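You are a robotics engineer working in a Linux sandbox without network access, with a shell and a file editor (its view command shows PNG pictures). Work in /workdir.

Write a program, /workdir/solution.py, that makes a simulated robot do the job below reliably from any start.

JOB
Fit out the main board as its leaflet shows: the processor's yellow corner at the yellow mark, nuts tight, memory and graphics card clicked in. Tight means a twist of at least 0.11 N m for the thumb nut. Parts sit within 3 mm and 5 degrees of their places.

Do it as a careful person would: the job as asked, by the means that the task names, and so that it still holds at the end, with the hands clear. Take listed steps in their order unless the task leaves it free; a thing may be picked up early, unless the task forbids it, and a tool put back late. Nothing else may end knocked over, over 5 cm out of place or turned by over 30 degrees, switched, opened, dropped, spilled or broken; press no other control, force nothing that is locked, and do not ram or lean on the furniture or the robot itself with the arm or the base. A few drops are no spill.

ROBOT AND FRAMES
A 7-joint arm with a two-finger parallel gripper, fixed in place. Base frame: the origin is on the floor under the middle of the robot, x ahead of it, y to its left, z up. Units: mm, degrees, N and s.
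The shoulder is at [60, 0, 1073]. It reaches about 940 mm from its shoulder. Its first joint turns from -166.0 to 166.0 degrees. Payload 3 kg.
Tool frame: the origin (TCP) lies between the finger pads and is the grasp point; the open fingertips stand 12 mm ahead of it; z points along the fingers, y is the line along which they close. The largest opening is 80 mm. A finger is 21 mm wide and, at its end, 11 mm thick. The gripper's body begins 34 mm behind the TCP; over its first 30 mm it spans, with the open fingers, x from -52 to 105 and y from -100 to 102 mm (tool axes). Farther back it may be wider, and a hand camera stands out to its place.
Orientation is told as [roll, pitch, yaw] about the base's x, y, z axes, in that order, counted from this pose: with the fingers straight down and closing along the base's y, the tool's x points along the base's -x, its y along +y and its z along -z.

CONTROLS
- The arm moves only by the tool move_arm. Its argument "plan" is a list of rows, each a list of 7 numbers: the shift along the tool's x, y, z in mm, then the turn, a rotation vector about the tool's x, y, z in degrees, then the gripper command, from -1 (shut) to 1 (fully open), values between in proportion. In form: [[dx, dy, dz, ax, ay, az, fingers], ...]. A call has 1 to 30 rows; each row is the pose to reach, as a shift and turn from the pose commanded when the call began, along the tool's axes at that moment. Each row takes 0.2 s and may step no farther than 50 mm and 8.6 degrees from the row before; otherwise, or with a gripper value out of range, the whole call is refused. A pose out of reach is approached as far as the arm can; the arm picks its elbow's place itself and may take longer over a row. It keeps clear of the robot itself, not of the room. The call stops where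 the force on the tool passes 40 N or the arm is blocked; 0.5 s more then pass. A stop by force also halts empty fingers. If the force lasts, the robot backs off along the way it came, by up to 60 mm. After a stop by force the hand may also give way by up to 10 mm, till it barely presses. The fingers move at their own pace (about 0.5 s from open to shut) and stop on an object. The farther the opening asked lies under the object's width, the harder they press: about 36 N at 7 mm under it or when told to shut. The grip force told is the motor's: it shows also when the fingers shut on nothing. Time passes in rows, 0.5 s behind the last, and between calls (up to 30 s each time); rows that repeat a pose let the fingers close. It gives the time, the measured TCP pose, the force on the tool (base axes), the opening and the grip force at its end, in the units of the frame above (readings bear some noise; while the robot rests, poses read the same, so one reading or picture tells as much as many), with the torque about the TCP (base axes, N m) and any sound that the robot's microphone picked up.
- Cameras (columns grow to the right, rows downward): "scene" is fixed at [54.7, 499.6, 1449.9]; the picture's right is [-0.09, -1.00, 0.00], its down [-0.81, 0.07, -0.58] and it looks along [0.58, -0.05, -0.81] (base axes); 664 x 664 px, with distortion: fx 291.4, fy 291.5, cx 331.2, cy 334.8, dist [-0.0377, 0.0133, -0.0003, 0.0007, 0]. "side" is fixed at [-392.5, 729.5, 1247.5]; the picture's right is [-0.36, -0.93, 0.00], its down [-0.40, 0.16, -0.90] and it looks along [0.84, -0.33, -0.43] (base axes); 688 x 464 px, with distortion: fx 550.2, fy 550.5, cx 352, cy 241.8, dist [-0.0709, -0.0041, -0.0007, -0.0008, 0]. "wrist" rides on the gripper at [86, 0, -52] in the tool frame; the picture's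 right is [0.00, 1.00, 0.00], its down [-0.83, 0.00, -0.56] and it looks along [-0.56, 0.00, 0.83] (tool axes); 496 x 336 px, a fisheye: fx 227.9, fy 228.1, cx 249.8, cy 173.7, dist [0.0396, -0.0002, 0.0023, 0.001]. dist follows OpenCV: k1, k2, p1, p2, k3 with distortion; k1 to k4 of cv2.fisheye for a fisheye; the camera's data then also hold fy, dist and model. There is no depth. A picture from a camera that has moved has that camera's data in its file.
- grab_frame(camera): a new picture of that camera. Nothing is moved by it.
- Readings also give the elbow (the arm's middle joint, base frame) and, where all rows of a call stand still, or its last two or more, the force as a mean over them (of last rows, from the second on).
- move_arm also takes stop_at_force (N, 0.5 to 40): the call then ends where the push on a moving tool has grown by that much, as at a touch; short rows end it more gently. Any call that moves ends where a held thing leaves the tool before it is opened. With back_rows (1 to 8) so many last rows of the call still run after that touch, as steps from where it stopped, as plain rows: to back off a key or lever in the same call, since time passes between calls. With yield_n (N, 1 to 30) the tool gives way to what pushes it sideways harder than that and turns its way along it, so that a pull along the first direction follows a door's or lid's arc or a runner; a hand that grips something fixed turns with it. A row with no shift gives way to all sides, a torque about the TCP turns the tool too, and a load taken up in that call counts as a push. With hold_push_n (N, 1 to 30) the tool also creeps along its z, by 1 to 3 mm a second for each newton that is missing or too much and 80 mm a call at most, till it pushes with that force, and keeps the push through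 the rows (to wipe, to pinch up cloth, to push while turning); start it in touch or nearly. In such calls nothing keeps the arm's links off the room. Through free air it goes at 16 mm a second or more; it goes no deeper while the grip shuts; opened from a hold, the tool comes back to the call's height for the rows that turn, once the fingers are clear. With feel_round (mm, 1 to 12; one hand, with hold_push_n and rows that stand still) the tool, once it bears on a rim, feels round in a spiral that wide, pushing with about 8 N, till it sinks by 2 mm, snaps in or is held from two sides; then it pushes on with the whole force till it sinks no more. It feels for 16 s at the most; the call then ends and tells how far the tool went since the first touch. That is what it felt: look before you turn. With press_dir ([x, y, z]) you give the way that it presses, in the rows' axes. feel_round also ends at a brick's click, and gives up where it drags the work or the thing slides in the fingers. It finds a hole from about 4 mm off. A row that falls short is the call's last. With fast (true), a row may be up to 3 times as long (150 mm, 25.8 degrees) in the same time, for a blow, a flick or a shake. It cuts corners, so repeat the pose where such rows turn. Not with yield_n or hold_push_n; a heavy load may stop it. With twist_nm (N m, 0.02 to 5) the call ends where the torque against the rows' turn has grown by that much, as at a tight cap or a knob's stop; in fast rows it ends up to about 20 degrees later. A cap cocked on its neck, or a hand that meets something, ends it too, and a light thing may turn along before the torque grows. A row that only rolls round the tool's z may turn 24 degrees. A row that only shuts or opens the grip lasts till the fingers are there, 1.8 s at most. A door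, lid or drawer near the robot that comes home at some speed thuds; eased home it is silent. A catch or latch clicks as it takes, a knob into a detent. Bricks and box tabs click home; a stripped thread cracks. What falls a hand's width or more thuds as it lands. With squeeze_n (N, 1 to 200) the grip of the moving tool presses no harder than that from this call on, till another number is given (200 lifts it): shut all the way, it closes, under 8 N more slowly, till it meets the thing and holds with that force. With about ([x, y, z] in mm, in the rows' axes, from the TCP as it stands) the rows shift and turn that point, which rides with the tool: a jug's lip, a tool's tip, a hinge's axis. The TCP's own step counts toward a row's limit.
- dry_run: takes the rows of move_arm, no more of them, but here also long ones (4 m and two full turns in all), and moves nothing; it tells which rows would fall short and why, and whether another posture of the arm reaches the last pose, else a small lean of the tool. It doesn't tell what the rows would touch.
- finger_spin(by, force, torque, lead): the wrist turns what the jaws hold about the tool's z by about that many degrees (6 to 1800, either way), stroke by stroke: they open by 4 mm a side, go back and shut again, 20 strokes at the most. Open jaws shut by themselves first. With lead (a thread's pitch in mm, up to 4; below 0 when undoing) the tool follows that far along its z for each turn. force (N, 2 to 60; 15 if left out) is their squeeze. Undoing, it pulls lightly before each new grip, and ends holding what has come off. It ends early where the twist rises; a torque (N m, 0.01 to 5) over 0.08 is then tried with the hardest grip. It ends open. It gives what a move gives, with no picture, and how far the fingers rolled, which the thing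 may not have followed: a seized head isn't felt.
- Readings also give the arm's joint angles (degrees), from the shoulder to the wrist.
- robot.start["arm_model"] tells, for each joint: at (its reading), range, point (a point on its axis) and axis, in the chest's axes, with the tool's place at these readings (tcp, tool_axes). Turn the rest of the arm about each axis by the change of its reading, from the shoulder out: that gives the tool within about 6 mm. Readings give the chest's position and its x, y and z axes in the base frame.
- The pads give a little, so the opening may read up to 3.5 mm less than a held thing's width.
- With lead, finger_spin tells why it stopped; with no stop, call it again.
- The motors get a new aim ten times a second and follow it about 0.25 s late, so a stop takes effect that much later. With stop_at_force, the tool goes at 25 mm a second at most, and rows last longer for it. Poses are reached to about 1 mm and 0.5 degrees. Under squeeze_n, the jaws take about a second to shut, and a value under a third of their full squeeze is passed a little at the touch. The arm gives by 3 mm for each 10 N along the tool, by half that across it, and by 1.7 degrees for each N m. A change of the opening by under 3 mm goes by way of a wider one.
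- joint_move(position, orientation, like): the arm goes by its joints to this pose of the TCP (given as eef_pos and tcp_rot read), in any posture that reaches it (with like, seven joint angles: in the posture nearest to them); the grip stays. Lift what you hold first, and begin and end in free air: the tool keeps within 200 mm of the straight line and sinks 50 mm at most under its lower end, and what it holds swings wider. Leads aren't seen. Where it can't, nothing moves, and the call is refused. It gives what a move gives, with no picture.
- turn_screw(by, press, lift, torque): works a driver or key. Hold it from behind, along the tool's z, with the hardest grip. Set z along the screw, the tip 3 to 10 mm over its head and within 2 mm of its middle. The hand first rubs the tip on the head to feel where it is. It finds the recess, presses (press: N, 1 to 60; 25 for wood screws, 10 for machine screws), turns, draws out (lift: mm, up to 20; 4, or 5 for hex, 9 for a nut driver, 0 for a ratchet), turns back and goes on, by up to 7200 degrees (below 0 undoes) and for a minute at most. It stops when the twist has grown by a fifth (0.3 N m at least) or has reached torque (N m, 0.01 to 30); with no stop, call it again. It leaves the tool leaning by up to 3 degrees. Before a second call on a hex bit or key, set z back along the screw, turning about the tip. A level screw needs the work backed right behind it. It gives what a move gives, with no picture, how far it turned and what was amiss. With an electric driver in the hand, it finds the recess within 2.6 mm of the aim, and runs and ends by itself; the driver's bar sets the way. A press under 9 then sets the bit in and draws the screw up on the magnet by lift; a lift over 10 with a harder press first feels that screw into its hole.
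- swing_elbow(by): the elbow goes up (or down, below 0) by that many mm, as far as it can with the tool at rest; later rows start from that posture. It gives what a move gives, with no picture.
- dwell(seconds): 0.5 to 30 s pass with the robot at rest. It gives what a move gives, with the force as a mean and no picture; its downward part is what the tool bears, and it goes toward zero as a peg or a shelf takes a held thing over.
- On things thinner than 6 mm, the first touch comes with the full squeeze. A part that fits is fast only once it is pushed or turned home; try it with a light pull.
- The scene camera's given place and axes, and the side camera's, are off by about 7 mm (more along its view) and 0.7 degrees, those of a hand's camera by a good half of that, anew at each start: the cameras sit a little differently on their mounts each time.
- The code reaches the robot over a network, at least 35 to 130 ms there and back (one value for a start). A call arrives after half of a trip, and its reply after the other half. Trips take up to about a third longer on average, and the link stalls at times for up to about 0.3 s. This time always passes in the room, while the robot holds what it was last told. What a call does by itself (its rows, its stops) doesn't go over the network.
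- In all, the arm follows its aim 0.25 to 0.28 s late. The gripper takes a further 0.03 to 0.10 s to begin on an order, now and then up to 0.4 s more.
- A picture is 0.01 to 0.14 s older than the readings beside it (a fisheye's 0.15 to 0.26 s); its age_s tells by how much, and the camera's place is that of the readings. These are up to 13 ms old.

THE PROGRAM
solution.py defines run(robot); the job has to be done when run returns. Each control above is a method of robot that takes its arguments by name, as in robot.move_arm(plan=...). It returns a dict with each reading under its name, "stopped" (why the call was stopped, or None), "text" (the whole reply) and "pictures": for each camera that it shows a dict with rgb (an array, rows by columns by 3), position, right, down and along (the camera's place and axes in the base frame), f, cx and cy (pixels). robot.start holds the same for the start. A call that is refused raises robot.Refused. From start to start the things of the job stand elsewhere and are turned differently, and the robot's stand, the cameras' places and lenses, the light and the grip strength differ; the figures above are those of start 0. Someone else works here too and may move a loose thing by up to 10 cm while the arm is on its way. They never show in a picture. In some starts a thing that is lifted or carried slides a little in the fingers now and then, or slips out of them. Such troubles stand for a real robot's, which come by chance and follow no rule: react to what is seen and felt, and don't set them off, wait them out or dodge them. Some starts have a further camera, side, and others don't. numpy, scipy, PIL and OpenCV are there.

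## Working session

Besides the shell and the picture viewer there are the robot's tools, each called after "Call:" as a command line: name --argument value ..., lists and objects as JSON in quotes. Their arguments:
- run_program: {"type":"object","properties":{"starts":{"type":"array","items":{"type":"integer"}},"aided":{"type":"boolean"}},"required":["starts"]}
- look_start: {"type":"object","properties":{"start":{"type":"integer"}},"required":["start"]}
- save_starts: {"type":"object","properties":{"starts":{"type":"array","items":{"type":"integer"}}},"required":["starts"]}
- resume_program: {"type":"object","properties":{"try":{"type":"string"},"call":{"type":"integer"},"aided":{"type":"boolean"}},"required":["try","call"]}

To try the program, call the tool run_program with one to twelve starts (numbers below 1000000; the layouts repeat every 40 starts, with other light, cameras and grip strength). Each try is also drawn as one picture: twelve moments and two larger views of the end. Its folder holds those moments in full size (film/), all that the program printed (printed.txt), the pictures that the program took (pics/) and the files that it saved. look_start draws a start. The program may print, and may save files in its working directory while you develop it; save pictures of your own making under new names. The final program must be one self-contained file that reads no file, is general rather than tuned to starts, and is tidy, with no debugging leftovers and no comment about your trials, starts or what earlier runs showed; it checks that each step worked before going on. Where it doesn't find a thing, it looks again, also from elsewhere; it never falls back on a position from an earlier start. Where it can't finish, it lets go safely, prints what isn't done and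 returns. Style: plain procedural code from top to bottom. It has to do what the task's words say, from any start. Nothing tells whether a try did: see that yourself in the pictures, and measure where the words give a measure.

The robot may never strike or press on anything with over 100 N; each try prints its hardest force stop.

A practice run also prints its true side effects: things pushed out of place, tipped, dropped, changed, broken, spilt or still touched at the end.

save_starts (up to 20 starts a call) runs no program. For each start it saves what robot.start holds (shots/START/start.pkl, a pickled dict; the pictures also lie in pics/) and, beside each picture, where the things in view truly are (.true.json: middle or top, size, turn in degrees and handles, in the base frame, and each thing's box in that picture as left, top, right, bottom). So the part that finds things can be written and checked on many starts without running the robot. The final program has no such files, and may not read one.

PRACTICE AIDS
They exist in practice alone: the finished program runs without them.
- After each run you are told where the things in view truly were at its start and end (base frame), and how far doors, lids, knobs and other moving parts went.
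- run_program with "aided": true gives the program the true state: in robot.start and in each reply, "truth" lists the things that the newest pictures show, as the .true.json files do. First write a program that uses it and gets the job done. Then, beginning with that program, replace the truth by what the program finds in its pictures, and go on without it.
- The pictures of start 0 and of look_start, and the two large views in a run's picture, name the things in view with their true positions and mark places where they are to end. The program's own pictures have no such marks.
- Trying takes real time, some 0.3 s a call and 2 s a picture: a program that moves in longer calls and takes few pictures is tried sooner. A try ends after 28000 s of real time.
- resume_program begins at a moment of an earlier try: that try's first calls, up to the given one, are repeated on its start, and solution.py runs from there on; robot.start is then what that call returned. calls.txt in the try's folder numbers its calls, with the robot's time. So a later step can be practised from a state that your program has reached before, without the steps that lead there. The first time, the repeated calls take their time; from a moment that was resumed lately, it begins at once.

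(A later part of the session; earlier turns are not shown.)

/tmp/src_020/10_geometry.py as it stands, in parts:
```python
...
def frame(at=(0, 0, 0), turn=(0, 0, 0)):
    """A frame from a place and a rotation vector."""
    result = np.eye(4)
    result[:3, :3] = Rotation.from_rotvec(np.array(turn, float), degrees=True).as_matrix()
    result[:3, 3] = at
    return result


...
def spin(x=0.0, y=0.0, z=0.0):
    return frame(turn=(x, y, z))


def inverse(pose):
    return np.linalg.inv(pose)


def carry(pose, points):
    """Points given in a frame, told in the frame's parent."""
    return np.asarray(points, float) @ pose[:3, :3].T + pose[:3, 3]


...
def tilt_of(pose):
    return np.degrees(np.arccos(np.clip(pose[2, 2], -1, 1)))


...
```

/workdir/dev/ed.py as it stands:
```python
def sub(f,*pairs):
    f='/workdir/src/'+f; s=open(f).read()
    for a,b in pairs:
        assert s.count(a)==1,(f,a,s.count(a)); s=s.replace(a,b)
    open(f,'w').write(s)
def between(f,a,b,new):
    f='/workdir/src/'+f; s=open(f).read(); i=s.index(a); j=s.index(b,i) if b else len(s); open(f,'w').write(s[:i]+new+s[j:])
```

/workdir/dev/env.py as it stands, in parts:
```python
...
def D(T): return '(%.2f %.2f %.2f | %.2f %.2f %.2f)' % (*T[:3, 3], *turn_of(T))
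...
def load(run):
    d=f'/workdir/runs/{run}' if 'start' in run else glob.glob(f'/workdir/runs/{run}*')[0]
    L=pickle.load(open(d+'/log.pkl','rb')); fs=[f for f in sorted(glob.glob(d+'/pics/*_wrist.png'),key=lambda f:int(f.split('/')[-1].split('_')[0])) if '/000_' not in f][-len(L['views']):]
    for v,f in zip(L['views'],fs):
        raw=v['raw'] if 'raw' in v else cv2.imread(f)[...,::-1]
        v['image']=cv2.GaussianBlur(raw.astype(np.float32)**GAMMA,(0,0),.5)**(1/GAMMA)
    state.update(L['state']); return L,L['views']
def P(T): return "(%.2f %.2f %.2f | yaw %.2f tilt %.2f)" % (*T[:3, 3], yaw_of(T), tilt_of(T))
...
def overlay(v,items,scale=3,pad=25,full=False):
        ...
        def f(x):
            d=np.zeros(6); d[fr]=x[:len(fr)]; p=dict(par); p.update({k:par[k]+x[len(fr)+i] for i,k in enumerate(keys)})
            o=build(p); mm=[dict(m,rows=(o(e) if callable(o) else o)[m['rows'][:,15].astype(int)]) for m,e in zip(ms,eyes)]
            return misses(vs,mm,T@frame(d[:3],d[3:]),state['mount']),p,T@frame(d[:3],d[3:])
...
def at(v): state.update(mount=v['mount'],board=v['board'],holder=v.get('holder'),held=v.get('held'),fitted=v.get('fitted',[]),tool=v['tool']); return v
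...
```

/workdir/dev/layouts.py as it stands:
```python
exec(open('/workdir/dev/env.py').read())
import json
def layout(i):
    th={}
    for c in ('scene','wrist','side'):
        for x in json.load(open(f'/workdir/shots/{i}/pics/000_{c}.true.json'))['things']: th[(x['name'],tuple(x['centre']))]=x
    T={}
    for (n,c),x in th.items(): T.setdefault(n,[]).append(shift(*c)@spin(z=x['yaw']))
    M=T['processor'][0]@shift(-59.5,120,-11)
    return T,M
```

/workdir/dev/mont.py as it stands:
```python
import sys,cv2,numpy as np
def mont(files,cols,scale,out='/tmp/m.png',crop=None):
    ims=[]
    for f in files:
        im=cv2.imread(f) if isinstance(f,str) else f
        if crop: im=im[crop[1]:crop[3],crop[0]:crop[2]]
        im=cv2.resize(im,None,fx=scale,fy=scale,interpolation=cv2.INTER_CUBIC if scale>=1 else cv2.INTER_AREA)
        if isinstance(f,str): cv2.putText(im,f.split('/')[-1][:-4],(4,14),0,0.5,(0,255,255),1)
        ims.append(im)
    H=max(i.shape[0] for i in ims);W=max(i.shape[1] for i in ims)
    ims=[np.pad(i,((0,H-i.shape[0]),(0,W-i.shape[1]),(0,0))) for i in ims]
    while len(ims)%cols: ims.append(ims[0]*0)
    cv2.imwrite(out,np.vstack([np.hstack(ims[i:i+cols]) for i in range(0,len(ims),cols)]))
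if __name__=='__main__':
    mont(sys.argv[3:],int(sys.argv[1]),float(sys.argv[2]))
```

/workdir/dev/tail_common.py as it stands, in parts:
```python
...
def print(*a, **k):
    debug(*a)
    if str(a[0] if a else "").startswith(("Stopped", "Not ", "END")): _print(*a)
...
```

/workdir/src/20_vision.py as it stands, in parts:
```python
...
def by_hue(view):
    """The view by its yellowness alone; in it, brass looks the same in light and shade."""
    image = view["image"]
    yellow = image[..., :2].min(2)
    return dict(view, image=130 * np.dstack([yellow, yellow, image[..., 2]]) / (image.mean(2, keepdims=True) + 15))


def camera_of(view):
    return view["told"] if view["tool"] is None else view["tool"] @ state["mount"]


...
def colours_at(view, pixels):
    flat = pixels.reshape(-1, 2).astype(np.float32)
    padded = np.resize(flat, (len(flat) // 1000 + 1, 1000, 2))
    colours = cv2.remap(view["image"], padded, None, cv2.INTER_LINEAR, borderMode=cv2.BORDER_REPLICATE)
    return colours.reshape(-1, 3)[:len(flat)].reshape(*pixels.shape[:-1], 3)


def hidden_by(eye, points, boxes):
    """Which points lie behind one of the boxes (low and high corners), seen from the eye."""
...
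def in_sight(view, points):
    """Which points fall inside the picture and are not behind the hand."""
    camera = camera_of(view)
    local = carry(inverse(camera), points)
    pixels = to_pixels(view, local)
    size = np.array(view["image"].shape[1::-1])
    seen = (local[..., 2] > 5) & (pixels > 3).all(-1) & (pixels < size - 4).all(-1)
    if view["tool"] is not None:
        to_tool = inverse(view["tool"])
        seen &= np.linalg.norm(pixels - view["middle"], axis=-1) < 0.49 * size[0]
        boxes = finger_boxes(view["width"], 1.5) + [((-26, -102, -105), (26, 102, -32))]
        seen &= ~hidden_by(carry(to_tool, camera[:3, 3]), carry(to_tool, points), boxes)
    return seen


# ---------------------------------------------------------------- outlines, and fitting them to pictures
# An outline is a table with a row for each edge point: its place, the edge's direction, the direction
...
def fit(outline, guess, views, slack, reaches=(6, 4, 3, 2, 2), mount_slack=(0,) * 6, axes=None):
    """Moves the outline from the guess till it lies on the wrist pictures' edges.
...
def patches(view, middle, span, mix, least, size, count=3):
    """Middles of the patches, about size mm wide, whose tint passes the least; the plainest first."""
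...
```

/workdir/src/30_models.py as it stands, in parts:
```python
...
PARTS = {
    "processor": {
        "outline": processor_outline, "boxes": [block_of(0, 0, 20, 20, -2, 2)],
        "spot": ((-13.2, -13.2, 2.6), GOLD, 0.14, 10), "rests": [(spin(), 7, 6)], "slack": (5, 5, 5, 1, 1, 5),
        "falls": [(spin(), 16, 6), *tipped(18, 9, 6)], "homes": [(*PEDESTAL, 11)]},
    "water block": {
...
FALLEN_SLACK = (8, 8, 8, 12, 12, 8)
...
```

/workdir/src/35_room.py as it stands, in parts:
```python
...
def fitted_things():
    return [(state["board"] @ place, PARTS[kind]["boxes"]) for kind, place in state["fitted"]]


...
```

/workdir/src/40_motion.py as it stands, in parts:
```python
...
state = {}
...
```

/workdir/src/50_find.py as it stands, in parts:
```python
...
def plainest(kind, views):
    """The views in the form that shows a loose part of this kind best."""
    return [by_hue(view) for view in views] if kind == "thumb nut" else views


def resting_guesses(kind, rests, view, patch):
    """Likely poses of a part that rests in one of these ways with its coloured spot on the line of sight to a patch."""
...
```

```bash
cd /workdir && cat > /tmp/e1.py <<'EOF'
exec(open('/workdir/dev/ed.py').read())
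sub('20_vision.py',
('''    """Which points fall inside the picture and are not behind the hand."""''',
 '''    """Which points fall inside the picture and are neither behind the hand nor behind the view's screens."""'''),
('''        seen &= ~hidden_by(carry(to_tool, camera[:3, 3]), carry(to_tool, points), boxes)
    return seen
''','''        seen &= ~hidden_by(carry(to_tool, camera[:3, 3]), carry(to_tool, points), boxes)
    for pose, boxes in view.get("screens", ()):
        seen &= ~hidden_by(carry(inverse(pose), camera[:3, 3]), carry(inverse(pose), points), boxes)
    return seen
'''))
sub('50_find.py',
('''    """The views in the form that shows a loose part of this kind best."""
    return [by_hue(view) for view in views] if kind == "thumb nut" else views
''','''    """The views in the form that shows a loose part of this kind best, with the fitted parts as screens."""
    return [dict(by_hue(view) if kind == "thumb nut" else view, screens=fitted_things()) for view in views]
'''))
EOF
python3 /tmp/e1.py && cat > /tmp/c4.py <<'EOF'
exec(open('/workdir/dev/env.py').read())
L,V=load('020_start33')
place=np.array((514,295,778.))
ims=[]
for i in (115,106,95,94,93):
    v=at(V[i]); hv=plainest('thumb nut',[v])
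    p=patches(hv[0],place,30,*PARTS['thumb nut']['spot'][1:],1)[0]
    m=PARTS['thumb nut']
    for key,sl in (('rests',m['slack']),('falls',FALLEN_SLACK)):
        print(i,key,[(P(a),round(b,2)) for a,b in [fit(m['outline'],g,hv,sl) for g in resting_guesses('thumb nut',m[key],hv[0],p)]])
    T=frame((513,294,775.4),(0,0,-164+90))@spin(y=90)
    T=max([fit(nut_outline,frame((513,294,775.4),(0,0,y))@spin(x=90),hv,m['slack']) for y in (-164,16)],key=lambda f:f[1]); print('   true',P(T[0]),T[1])
    ims.append(overlay(hv[0],[(nut_outline,T[0])],6,12))
mont(ims,3,1)
EOF
python3 /tmp/c4.py
```

```text
115 rests [('(512.44 294.38 780.42 | yaw -0.00 tilt 0.01)', 0.5), ('(513.49 297.91 780.42 | yaw 180.00 tilt 179.98)', 0.49), ('(512.96 295.80 775.40 | yaw 20.82 tilt 90.00)', 0.56)]
115 falls [('(514.84 290.71 784.03 | yaw -160.27 tilt 28.16)', 0.67), ('(511.49 297.21 780.16 | yaw 15.85 tilt 64.40)', 0.47), ('(515.39 289.14 786.72 | yaw -160.15 tilt 89.54)', 0.54), ('(512.75 294.66 779.35 | yaw 18.39 tilt 112.70)', 0.63)]
   true (512.91 295.63 775.42 | yaw 20.87 tilt 90.00) 0.5645307687870947
106 rests [('(510.53 296.26 780.40 | yaw -0.00 tilt 0.01)', 0.64), ('(512.23 299.45 780.41 | yaw 180.00 tilt 179.99)', 0.51), ('(513.54 295.14 775.42 | yaw -159.96 tilt 90.00)', 0.68)]
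106 falls [('(513.23 291.70 784.29 | yaw -139.06 tilt 31.85)', 0.72), ('(512.16 296.17 780.09 | yaw 0.63 tilt 65.94)', 0.5), ('(512.79 291.93 783.71 | yaw -159.86 tilt 88.36)', 0.69), ('(512.47 293.44 780.68 | yaw -1.69 tilt 114.42)', 0.58)]
   true (513.52 295.13 775.42 | yaw -160.22 tilt 90.00) 0.6655690761053037
95 rests [('(510.79 296.47 780.40 | yaw -0.00 tilt 0.00)', 0.65), ('(512.55 300.20 780.41 | yaw -180.00 tilt 179.99)', 0.53), ('(514.51 295.35 775.42 | yaw 23.33 tilt 90.01)', 0.63)]
95 falls [('(513.50 291.17 785.51 | yaw -139.70 tilt 32.22)', 0.7), ('(512.33 296.30 780.01 | yaw 0.66 tilt 64.00)', 0.52), ('(513.41 291.76 784.44 | yaw -164.54 tilt 89.60)', 0.67), ('(513.82 293.63 779.80 | yaw 23.74 tilt 115.57)', 0.69)]
   true (514.51 295.40 775.41 | yaw 22.78 tilt 90.00) 0.6204799123349753
94 rests [('(511.94 288.29 780.43 | yaw -0.00 tilt 0.02)', 0.4), ('(512.29 293.67 780.39 | yaw -180.00 tilt 179.97)', 0.42), ('(512.80 298.98 775.40 | yaw 0.88 tilt 90.00)', 0.46)]
94 falls [('(513.24 291.26 782.49 | yaw -18.37 tilt 23.78)', 0.75), ('(511.04 298.71 782.87 | yaw -4.19 tilt 64.38)', 0.44), ('(512.12 289.54 781.97 | yaw -0.32 tilt 94.94)', 0.42), ('(512.24 293.21 780.89 | yaw 23.91 tilt 112.79)', 0.61)]
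   true (513.23 295.29 775.44 | yaw 22.48 tilt 90.00) 0.6501031074309022
93 rests [('(514.70 295.38 780.43 | yaw 0.00 tilt 0.01)', 0.58), ('(513.87 298.20 780.43 | yaw 180.00 tilt 179.97)', 0.52), ('(513.15 296.20 775.38 | yaw 21.03 tilt 90.00)', 0.63)]
93 falls [('(510.54 300.32 780.05 | yaw 19.94 tilt 28.90)', 0.5), ('(511.82 297.03 781.26 | yaw 14.44 tilt 63.64)', 0.5), ('(515.16 290.33 784.98 | yaw 20.11 tilt 91.88)', 0.51), ('(513.05 294.96 779.72 | yaw 18.65 tilt 113.01)', 0.69)]
   true (513.16 296.04 775.42 | yaw 21.04 tilt 90.00) 0.6460476047515434
```

View /tmp/m.png

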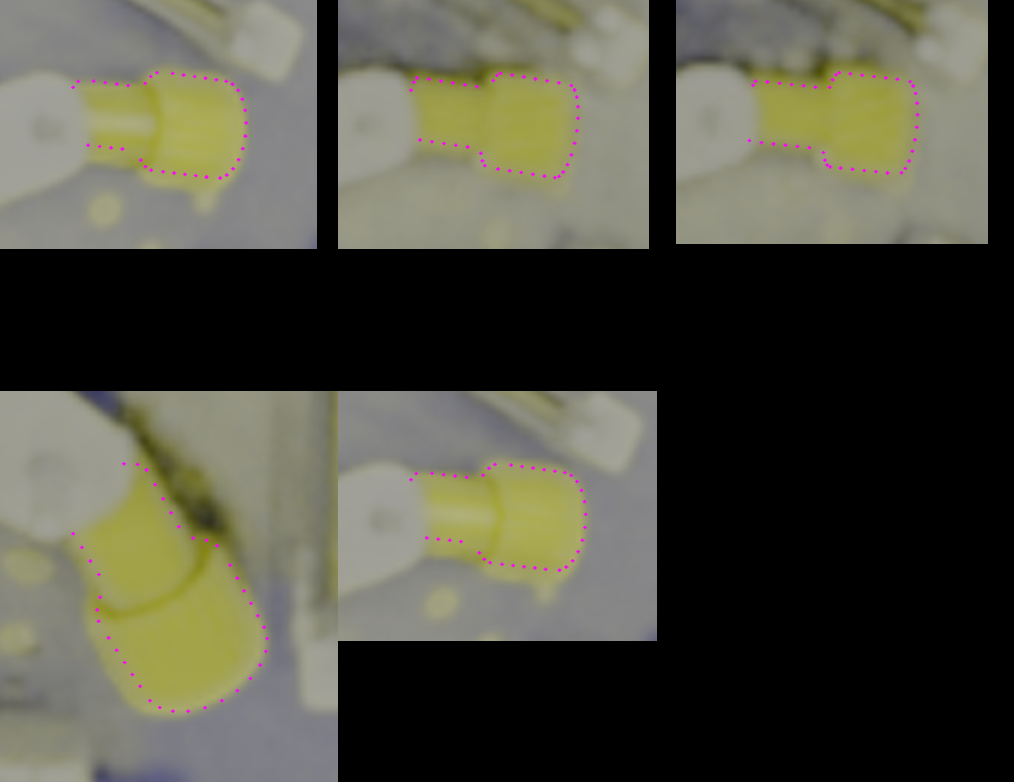

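```bash
cd /workdir && cat > /tmp/c5.py <<'EOF'
exec(open('/workdir/dev/env.py').read())
L,V=load('020_start33')
place=np.array((514,295,778.))
idx=[v['n'] for v in V[80:] if not v['held'] and in_sight(at(v),place[None]).all() and np.linalg.norm(camera_of(v)[:3,3]-place)<260]
print([(i,V[i]['tag'][-20:]) for i in idx])
vs=plainest('thumb nut',[at(V[i]) for i in idx])
for g in (frame((513,294,775.4),(0,0,20))@spin(x=90),frame((513,294,779),(0,0,20))@spin(x=113),frame((513,294,777),(0,0,20))@spin(x=70)):
    T,s=fit(nut_outline,g,vs,FALLEN_SLACK,(9,7,5,3,2,2)); print(P(T),s,T[:3,2],[round(fit(nut_outline,T,[v],(.01,)*6,(2,))[1],2) for v in vs])
T,s=fit(nut_outline,frame((513,294,779),(0,0,20))@spin(x=113),vs,FALLEN_SLACK,(9,7,5,3,2,2))
print(D(inverse(state['board'])@T))
ims=[]
for i in (94,93,95):
    v=at(V[i]); ims.append(overlay(v,[(nut_outline,T),(cooler_outline,state['board']@state['fitted'][1][1])],4,12))
mont(ims,3,1)
EOF
python3 /tmp/c5.py
```

```text
[(82, '/recover/survey/look'), (83, 'll/take/pick_up/look'), (84, 'ver/check_board/look'), (93, '/recover/survey/look'), (94, 'll/take/pick_up/look'), (95, 'ver/check_board/look'), (104, '/recover/survey/look'), (106, 'ver/check_board/look'), (115, '/recover/survey/look')]
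(510.82 294.26 776.92 | yaw -162.35 tilt 99.31) 0.3435339249592013 [ 0.46 -0.87 -0.16] [0.23, 0.39, 0.36, 0.2, 0.41, 0.45, 0.25, 0.41, 0.25]
(510.67 294.84 776.81 | yaw -173.46 tilt 105.07) 0.34899732668282674 [ 0.48 -0.84 -0.26] [0.26, 0.35, 0.39, 0.23, 0.4, 0.45, 0.27, 0.43, 0.28]
(510.86 293.32 777.91 | yaw -26.12 tilt 88.62) 0.3245468647729386 [ 0.41 -0.91  0.02] [0.21, 0.4, 0.37, 0.23, 0.42, 0.4, 0.23, 0.45, 0.29]
(-50.83 33.38 9.20 | 104.23 21.04 24.84)
```

View /tmp/m.png

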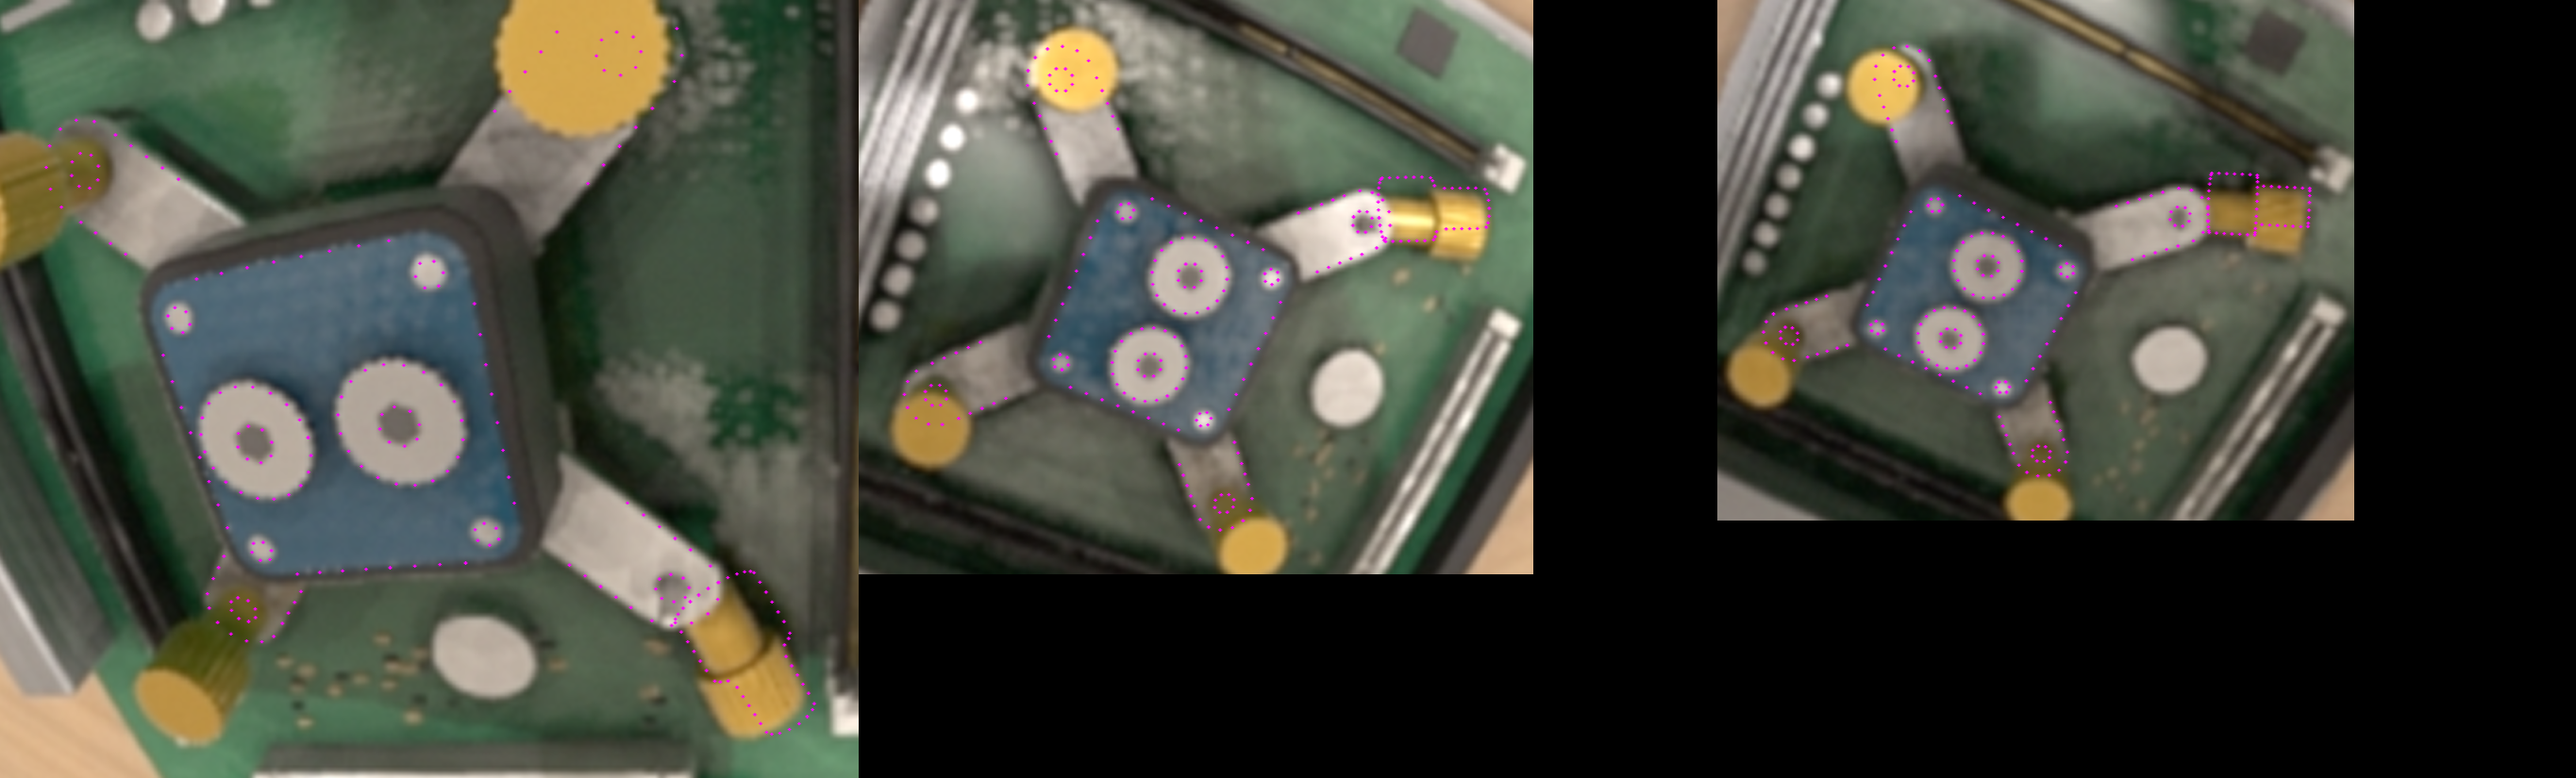

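```bash
cd /workdir && sed -i 's/(0,0,20)/(0,0,200)/g' /tmp/c5.py && sed -i 's/mont(ims,3,1)/mont(ims,3,.7)/' /tmp/c5.py && python3 /tmp/c5.py
```

```text
[(82, '/recover/survey/look'), (83, 'll/take/pick_up/look'), (84, 'ver/check_board/look'), (93, '/recover/survey/look'), (94, 'll/take/pick_up/look'), (95, 'ver/check_board/look'), (104, '/recover/survey/look'), (106, 'ver/check_board/look'), (115, '/recover/survey/look')]
(513.66 293.22 779.83 | yaw 19.94 tilt 93.62) 0.560637825589897 [-0.36  0.93 -0.06] [0.56, 0.37, 0.66, 0.65, 0.38, 0.65, 0.59, 0.56, 0.6]
(513.19 291.95 784.38 | yaw 22.44 tilt 114.43) 0.558713578545753 [-0.27  0.87 -0.41] [0.57, 0.38, 0.6, 0.54, 0.41, 0.74, 0.62, 0.58, 0.53]
(513.54 294.58 777.10 | yaw -164.77 tilt 61.60) 0.47333415569151044 [-0.42  0.77  0.48] [0.32, 0.48, 0.65, 0.38, 0.47, 0.69, 0.36, 0.58, 0.38]
(-48.33 30.46 16.77 | 23.67 -143.24 -92.79)
```

View /tmp/m.png

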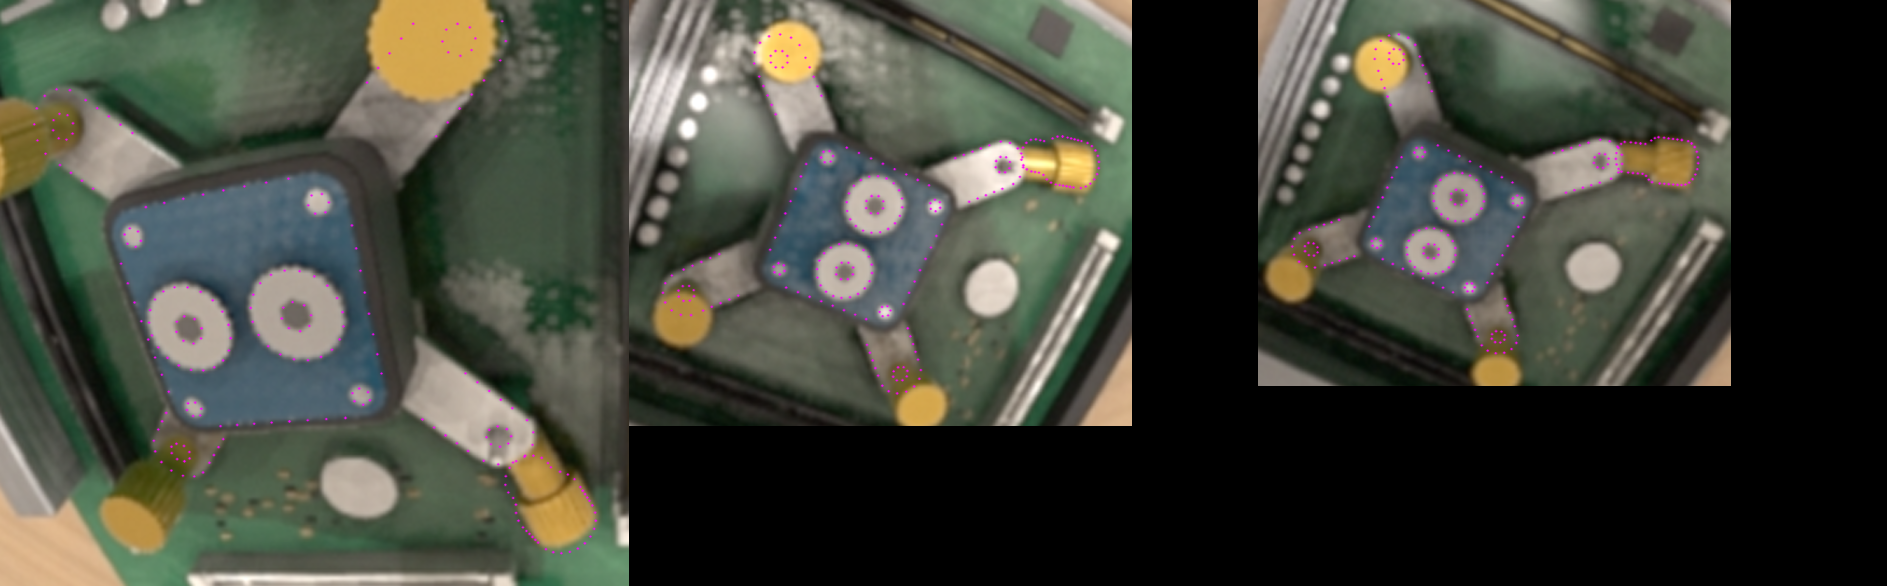

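```bash
cd /workdir && cat > /tmp/c6.py <<'EOF'
exec(open('/workdir/dev/env.py').read())
L,V=load('020_start33')
place=np.array((514,295,778.))
idx=[82,83,84,93,94,95,104,106,115]
vs=[dict(at(V[i]),screens=fitted_things()) for i in idx]
for g in (frame((513,294,775.4),(0,0,200))@spin(x=90),frame((513,294,779),(0,0,200))@spin(x=113),frame((513,294,777),(0,0,200))@spin(x=70)):
    T,s=fit(nut_outline,g,vs,FALLEN_SLACK,(9,7,5,3,2,2)); print(P(T),s,T[:3,2],[round(fit(nut_outline,T,[v],(.01,)*6,(2,))[1],2) for v in vs])
m=PARTS['thumb nut']
for v in vs:
    p=patches(by_hue(v),place,30,*m['spot'][1:],1)[0]
    for key,sl in (('rests',m['slack']),('falls',FALLEN_SLACK)):
        print(v['n'],key,[(P(a)[1:-1],round(b,2)) for a,b in [fit(m['outline'],g,[v],sl) for g in resting_guesses('thumb nut',m[key],v,p)]])
EOF
python3 /tmp/c6.py; cat dev/nutset.py
```

```text
(514.49 294.73 774.68 | yaw -160.28 tilt 82.45) 0.5406117994141659 [-0.38  0.91  0.13] [0.39, 0.72, 0.61, 0.49, 0.63, 0.68, 0.36, 0.61, 0.36]
(513.47 294.22 778.90 | yaw 24.93 tilt 117.59) 0.5370218681523546 [-0.19  0.86 -0.46] [0.48, 0.57, 0.58, 0.5, 0.57, 0.6, 0.42, 0.56, 0.48]
(514.46 295.38 773.95 | yaw -166.66 tilt 78.00) 0.5256496172289107 [-0.39  0.9   0.21] [0.41, 0.71, 0.59, 0.46, 0.66, 0.59, 0.37, 0.6, 0.35]
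82 rests [('514.94 293.91 780.40 | yaw 0.00 tilt 0.01', 0.44), ('512.88 296.17 780.39 | yaw -180.00 tilt 179.99', 0.5), ('514.20 294.12 775.37 | yaw 25.12 tilt 90.00', 0.43)]
82 falls [('514.32 291.78 778.87 | yaw -163.08 tilt 32.40', 0.47), ('512.74 298.44 776.93 | yaw 24.70 tilt 62.89', 0.45), ('516.09 291.12 780.91 | yaw -160.51 tilt 87.59', 0.45), ('513.62 297.00 775.97 | yaw 21.06 tilt 121.25', 0.53)]
83 rests [('511.97 286.24 780.40 | yaw 0.00 tilt 0.01', 0.31), ('512.04 292.14 780.38 | yaw 180.00 tilt 179.99', 0.37), ('511.58 293.51 775.42 | yaw -179.42 tilt 89.99', 0.43)]
83 falls [('512.40 297.07 777.58 | yaw -20.75 tilt 31.42', 0.55), ('511.66 301.62 776.24 | yaw -4.57 tilt 62.93', 0.46), ('511.36 288.12 781.32 | yaw 0.02 tilt 94.98', 0.44), ('513.20 296.48 776.79 | yaw 25.67 tilt 112.06', 0.79)]
84 rests [('510.49 294.27 780.38 | yaw 0.00 tilt 0.01', 0.47), ('512.09 298.19 780.38 | yaw -180.00 tilt 179.99', 0.47), ('514.69 293.90 775.39 | yaw -160.04 tilt 90.00', 0.64)]
84 falls [('514.03 293.41 778.41 | yaw -140.76 tilt 29.46', 0.62), ('514.04 294.63 777.19 | yaw -164.77 tilt 70.73', 0.64), ('513.94 292.44 780.38 | yaw -160.74 tilt 82.53', 0.58), ('514.05 294.83 776.60 | yaw 25.21 tilt 113.93', 0.59)]
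93 rests [('515.43 293.72 780.39 | yaw 0.00 tilt 0.02', 0.48), ('513.86 296.29 780.40 | yaw 180.00 tilt 179.99', 0.44), ('512.46 299.51 775.40 | yaw 30.77 tilt 90.01', 0.31)]
93 falls [('512.70 299.68 780.76 | yaw 20.92 tilt 31.14', 0.55), ('512.73 299.12 777.01 | yaw 17.43 tilt 59.93', 0.44), ('515.45 292.72 781.84 | yaw -163.56 tilt 91.40', 0.29), ('513.92 297.38 775.44 | yaw 21.80 tilt 119.88', 0.65)]
94 rests [('511.34 285.08 780.38 | yaw 0.00 tilt 0.00', 0.32), ('511.89 291.99 780.40 | yaw 180.00 tilt 179.98', 0.41), ('514.39 294.66 775.31 | yaw 21.87 tilt 90.01', 0.7)]
94 falls [('512.24 297.54 777.33 | yaw -20.89 tilt 31.38', 0.57), ('510.40 305.41 774.88 | yaw -5.26 tilt 60.98', 0.62), ('511.39 289.28 781.03 | yaw -0.11 tilt 99.50', 0.44), ('513.19 296.22 777.03 | yaw 25.37 tilt 112.87', 0.77)]
95 rests [('510.67 294.24 780.39 | yaw -0.00 tilt 0.01', 0.5), ('512.21 298.09 780.38 | yaw -180.00 tilt 179.97', 0.48), ('514.76 293.89 775.39 | yaw -159.31 tilt 90.00', 0.68)]
95 falls [('514.13 292.87 778.91 | yaw -140.81 tilt 29.37', 0.71), ('514.23 293.70 777.68 | yaw -131.12 tilt 64.99', 0.68), ('514.08 292.67 779.70 | yaw -160.45 tilt 83.17', 0.65), ('514.80 293.54 776.41 | yaw 25.76 tilt 111.29', 0.67)]
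104 rests [('515.88 293.59 780.40 | yaw 0.00 tilt 0.01', 0.43), ('513.49 295.93 780.40 | yaw -180.00 tilt 179.99', 0.41), ('514.07 294.24 775.37 | yaw 26.77 tilt 90.00', 0.51)]
104 falls [('511.84 299.29 780.70 | yaw 20.72 tilt 32.22', 0.45), ('512.51 297.68 777.92 | yaw 16.91 tilt 61.72', 0.43), ('514.51 290.40 781.21 | yaw 20.07 tilt 90.83', 0.44), ('512.92 295.42 776.45 | yaw 20.19 tilt 118.03', 0.55)]
106 rests [('509.85 294.32 780.38 | yaw 0.00 tilt 0.01', 0.49), ('511.62 298.19 780.38 | yaw -180.00 tilt 179.99', 0.45), ('514.29 293.81 775.39 | yaw 20.21 tilt 90.00', 0.65)]
106 falls [('513.72 293.61 777.98 | yaw -140.99 tilt 29.13', 0.64), ('513.80 294.07 776.87 | yaw -164.85 tilt 66.26', 0.59), ('513.66 291.84 780.71 | yaw -161.26 tilt 86.71', 0.55), ('514.98 294.19 776.87 | yaw 20.39 tilt 114.97', 0.56)]
115 rests [('515.66 293.66 780.40 | yaw 0.00 tilt 0.01', 0.44), ('513.65 295.97 780.40 | yaw -180.00 tilt 179.99', 0.42), ('514.60 294.27 775.37 | yaw 27.59 tilt 90.00', 0.48)]
115 falls [('512.07 299.98 779.63 | yaw 21.27 tilt 30.35', 0.52), ('512.70 298.15 777.03 | yaw 17.68 tilt 63.57', 0.48), ('516.86 290.89 781.88 | yaw -157.08 tilt 89.81', 0.38), ('514.14 296.73 776.08 | yaw 18.54 tilt 120.47', 0.54)]
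exec(open('/workdir/dev/layouts.py').read())
def nuts_of(i):
    out={}
    for c in ('scene','wrist','side'):
        for x in json.load(open(f'/workdir/shots/{i%40}/pics/000_{c}.true.json'))['things']:
            if x['name']=='thumb nut': out[tuple(x['centre'])]=shift(*x['centre'])@spin(z=x['yaw'])@spin(x=x['tilt'])
    return list(out.values())
def first_survey(run):
    L,V=load(run); out=[]
    for v in V:
        if 'pick_up' in v['tag'] or 'fetch' in v['tag']: break
        if 'survey' in v['tag']: out.append(v)
    h=[v['holder'] for v in V if v['holder'] is not None][0]
    for v in out: v['holder']=h
    return out
RUNS=['019_start%d'%i for i in (2,15,16,26,35,36,6,13)]+['018_start26']
```

```bash
cd /workdir && cat > /tmp/c7.py <<'EOF'
exec(open('/workdir/dev/env.py').read())
_hl=half_light
def hue2(v): return dict(by_hue(v),plain=v['image'])
def half_light(view,*a): return _hl(dict(view,image=view['plain']) if MODE and 'plain' in view else view,*a)
m=PARTS['thumb nut']
L,V=load('020_start33')
idx=[82,83,84,93,94,95,104,106,115]
vs=[dict(hue2(at(V[i])),screens=fitted_things()) for i in idx]
for MODE in (0,1):
  for g in (frame((513,294,775.4),(0,0,200))@spin(x=90),frame((513,294,779),(0,0,200))@spin(x=113),frame((513,294,777),(0,0,200))@spin(x=70)):
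    T,s=fit(nut_outline,g,vs,FALLEN_SLACK,(9,7,5,3,2,2)); print(MODE,P(T),round(s,2),[round(fit(nut_outline,T,[v],(.01,)*6,(2,))[1],2) for v in vs])
res={0:[],1:[]}
for run in [f'020_start{i}' for i in (6,3,42,5,35,16,7,8,26,11,4)]:
    L,V=load(run)
    for i in range(2,len(V)-1):
        if V[i]['tag'].endswith('pick_up/look') and V[i+1]['tag'].endswith('pick_up') and i+2<len(V) and V[i+2]['held'] and V[i+2]['held']['kind']=='thumb nut':
            T0=V[i+2]['held']['from']; vs=[hue2(at(v)) for v in V[i:i+2]]; state['board']=V[i]['board']
            for MODE in (0,1):
                T,s=fit(nut_outline,T0,vs,(4,4,4,5,5,5)); a,sa=fit(nut_outline,T0,vs[:1],(4,4,4,.5,.5,.5))
                res[MODE].append([s,sa,T[2,3]-T0[2,3],a[2,3]-T0[2,3],np.linalg.norm((T-T0)[:2,3]),tilt_of(inverse(T0)@T)])
for k in res: r=np.array(res[k]); print(k,len(r),r.mean(0),r.std(0),r.min(0))
EOF
python3 /tmp/c7.py
```

```text
0 (513.65 293.26 779.77 | yaw 19.95 tilt 93.35) 0.56 [0.55, 0.36, 0.69, 0.65, 0.39, 0.65, 0.59, 0.56, 0.59]
0 (513.18 291.99 784.31 | yaw 22.46 tilt 114.42) 0.55 [0.57, 0.39, 0.59, 0.54, 0.4, 0.73, 0.61, 0.59, 0.53]
0 (513.34 294.55 777.85 | yaw -164.71 tilt 63.00) 0.48 [0.38, 0.4, 0.63, 0.44, 0.39, 0.66, 0.41, 0.59, 0.43]
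1 (514.45 294.28 775.63 | yaw -160.37 tilt 85.28) 0.71 [0.79, 0.8, 0.6, 0.6, 0.76, 0.69, 0.84, 0.6, 0.77]
1 (514.44 294.12 775.90 | yaw -132.58 tilt 87.47) 0.71 [0.77, 0.75, 0.6, 0.59, 0.76, 0.72, 0.82, 0.63, 0.77]
1 (514.23 295.23 774.72 | yaw -165.00 tilt 68.06) 0.59 [0.59, 0.57, 0.63, 0.57, 0.58, 0.6, 0.61, 0.55, 0.63]
0 41 [ 0.87  0.87 -0.43 -0.45  0.37  0.63] [0.05 0.06 0.53 0.5  0.34 0.42] [ 0.71  0.68 -1.58 -1.83  0.01  0.12]
1 41 [ 0.77  0.79 -0.69 -1.88  0.72  1.97] [0.05 0.06 0.61 0.53 0.47 0.79] [ 0.67  0.67 -2.22 -2.9   0.12  0.51]
```

```bash
cd /workdir && python3 - <<'EOF'
s=open('/tmp/c7.py').read()
s=s.replace("def half_light(view,*a): return _hl(dict(view,image=view['plain']) if MODE and 'plain' in view else view,*a)",
'''def half_light(view,pixels,along,across):
    h=_hl(view,pixels,along,across)
    if not MODE or 'plain' not in view: return h
    pv=dict(view,image=view['plain']); p=_hl(pv,pixels,along,across)
    i,o=(colours_at(pv,pixels+k*across).mean(1) for k in (2.2,-2.2))
    return np.where((o<MODE*i)[:,None],p,h)''').replace("for MODE in (0,1)","for MODE in (0,.6,.8,1.0)").replace("res={0:[],1:[]}","res={k:[] for k in (0,.6,.8,1.0)}")
open('/tmp/c7.py','w').write(s)
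EOF
python3 /tmp/c7.py
```

```text
0 (513.65 293.26 779.77 | yaw 19.95 tilt 93.35) 0.56 [0.55, 0.36, 0.69, 0.65, 0.39, 0.65, 0.59, 0.56, 0.59]
0 (513.18 291.99 784.31 | yaw 22.46 tilt 114.42) 0.55 [0.57, 0.39, 0.59, 0.54, 0.4, 0.73, 0.61, 0.59, 0.53]
0 (513.34 294.55 777.85 | yaw -164.71 tilt 63.00) 0.48 [0.38, 0.4, 0.63, 0.44, 0.39, 0.66, 0.41, 0.59, 0.43]
0.6 (514.00 294.06 777.59 | yaw 20.16 tilt 95.56) 0.58 [0.49, 0.73, 0.67, 0.52, 0.69, 0.66, 0.42, 0.53, 0.5]
0.6 (513.97 293.74 778.29 | yaw 24.65 tilt 100.84) 0.58 [0.5, 0.67, 0.64, 0.53, 0.6, 0.65, 0.47, 0.54, 0.51]
0.6 (514.12 297.20 773.92 | yaw -167.63 tilt 69.70) 0.48 [0.4, 0.63, 0.49, 0.38, 0.55, 0.51, 0.37, 0.54, 0.37]
0.8 (514.48 294.15 775.84 | yaw -160.35 tilt 86.63) 0.72 [0.85, 0.75, 0.59, 0.65, 0.76, 0.7, 0.84, 0.58, 0.85]
0.8 (514.46 294.02 776.12 | yaw -112.83 tilt 89.00) 0.71 [0.79, 0.73, 0.59, 0.64, 0.75, 0.71, 0.81, 0.53, 0.88]
0.8 (514.24 295.48 774.38 | yaw -165.15 tilt 69.32) 0.58 [0.57, 0.59, 0.58, 0.56, 0.57, 0.62, 0.52, 0.54, 0.59]
1.0 (514.48 294.20 775.74 | yaw -160.44 tilt 85.61) 0.73 [0.85, 0.76, 0.63, 0.62, 0.77, 0.72, 0.85, 0.59, 0.82]
1.0 (514.47 294.09 775.94 | yaw -132.63 tilt 87.64) 0.73 [0.84, 0.73, 0.61, 0.63, 0.77, 0.73, 0.85, 0.61, 0.82]
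1.0 (514.23 295.30 774.63 | yaw -165.16 tilt 68.57) 0.59 [0.58, 0.56, 0.63, 0.56, 0.56, 0.62, 0.58, 0.54, 0.63]
0 41 [ 0.87  0.87 -0.43 -0.45  0.37  0.63] [0.05 0.06 0.53 0.5  0.34 0.42] [ 0.71  0.68 -1.58 -1.83  0.01  0.12]
0.6 41 [ 0.86  0.86 -0.57 -0.78  0.42  0.52] [0.05 0.07 0.59 0.4  0.38 0.34] [ 0.71  0.67 -1.76 -1.78  0.04  0.1 ]
0.8 41 [ 0.83  0.84 -0.73 -1.14  0.49  0.64] [0.05 0.07 0.54 0.34 0.39 0.37] [ 0.68  0.63 -2.04 -1.75  0.02  0.05]
1.0 41 [ 0.8   0.81 -0.7  -1.21  0.51  0.81] [0.04 0.05 0.57 0.41 0.43 0.56] [ 0.7   0.66 -2.23 -2.    0.04  0.07]
```

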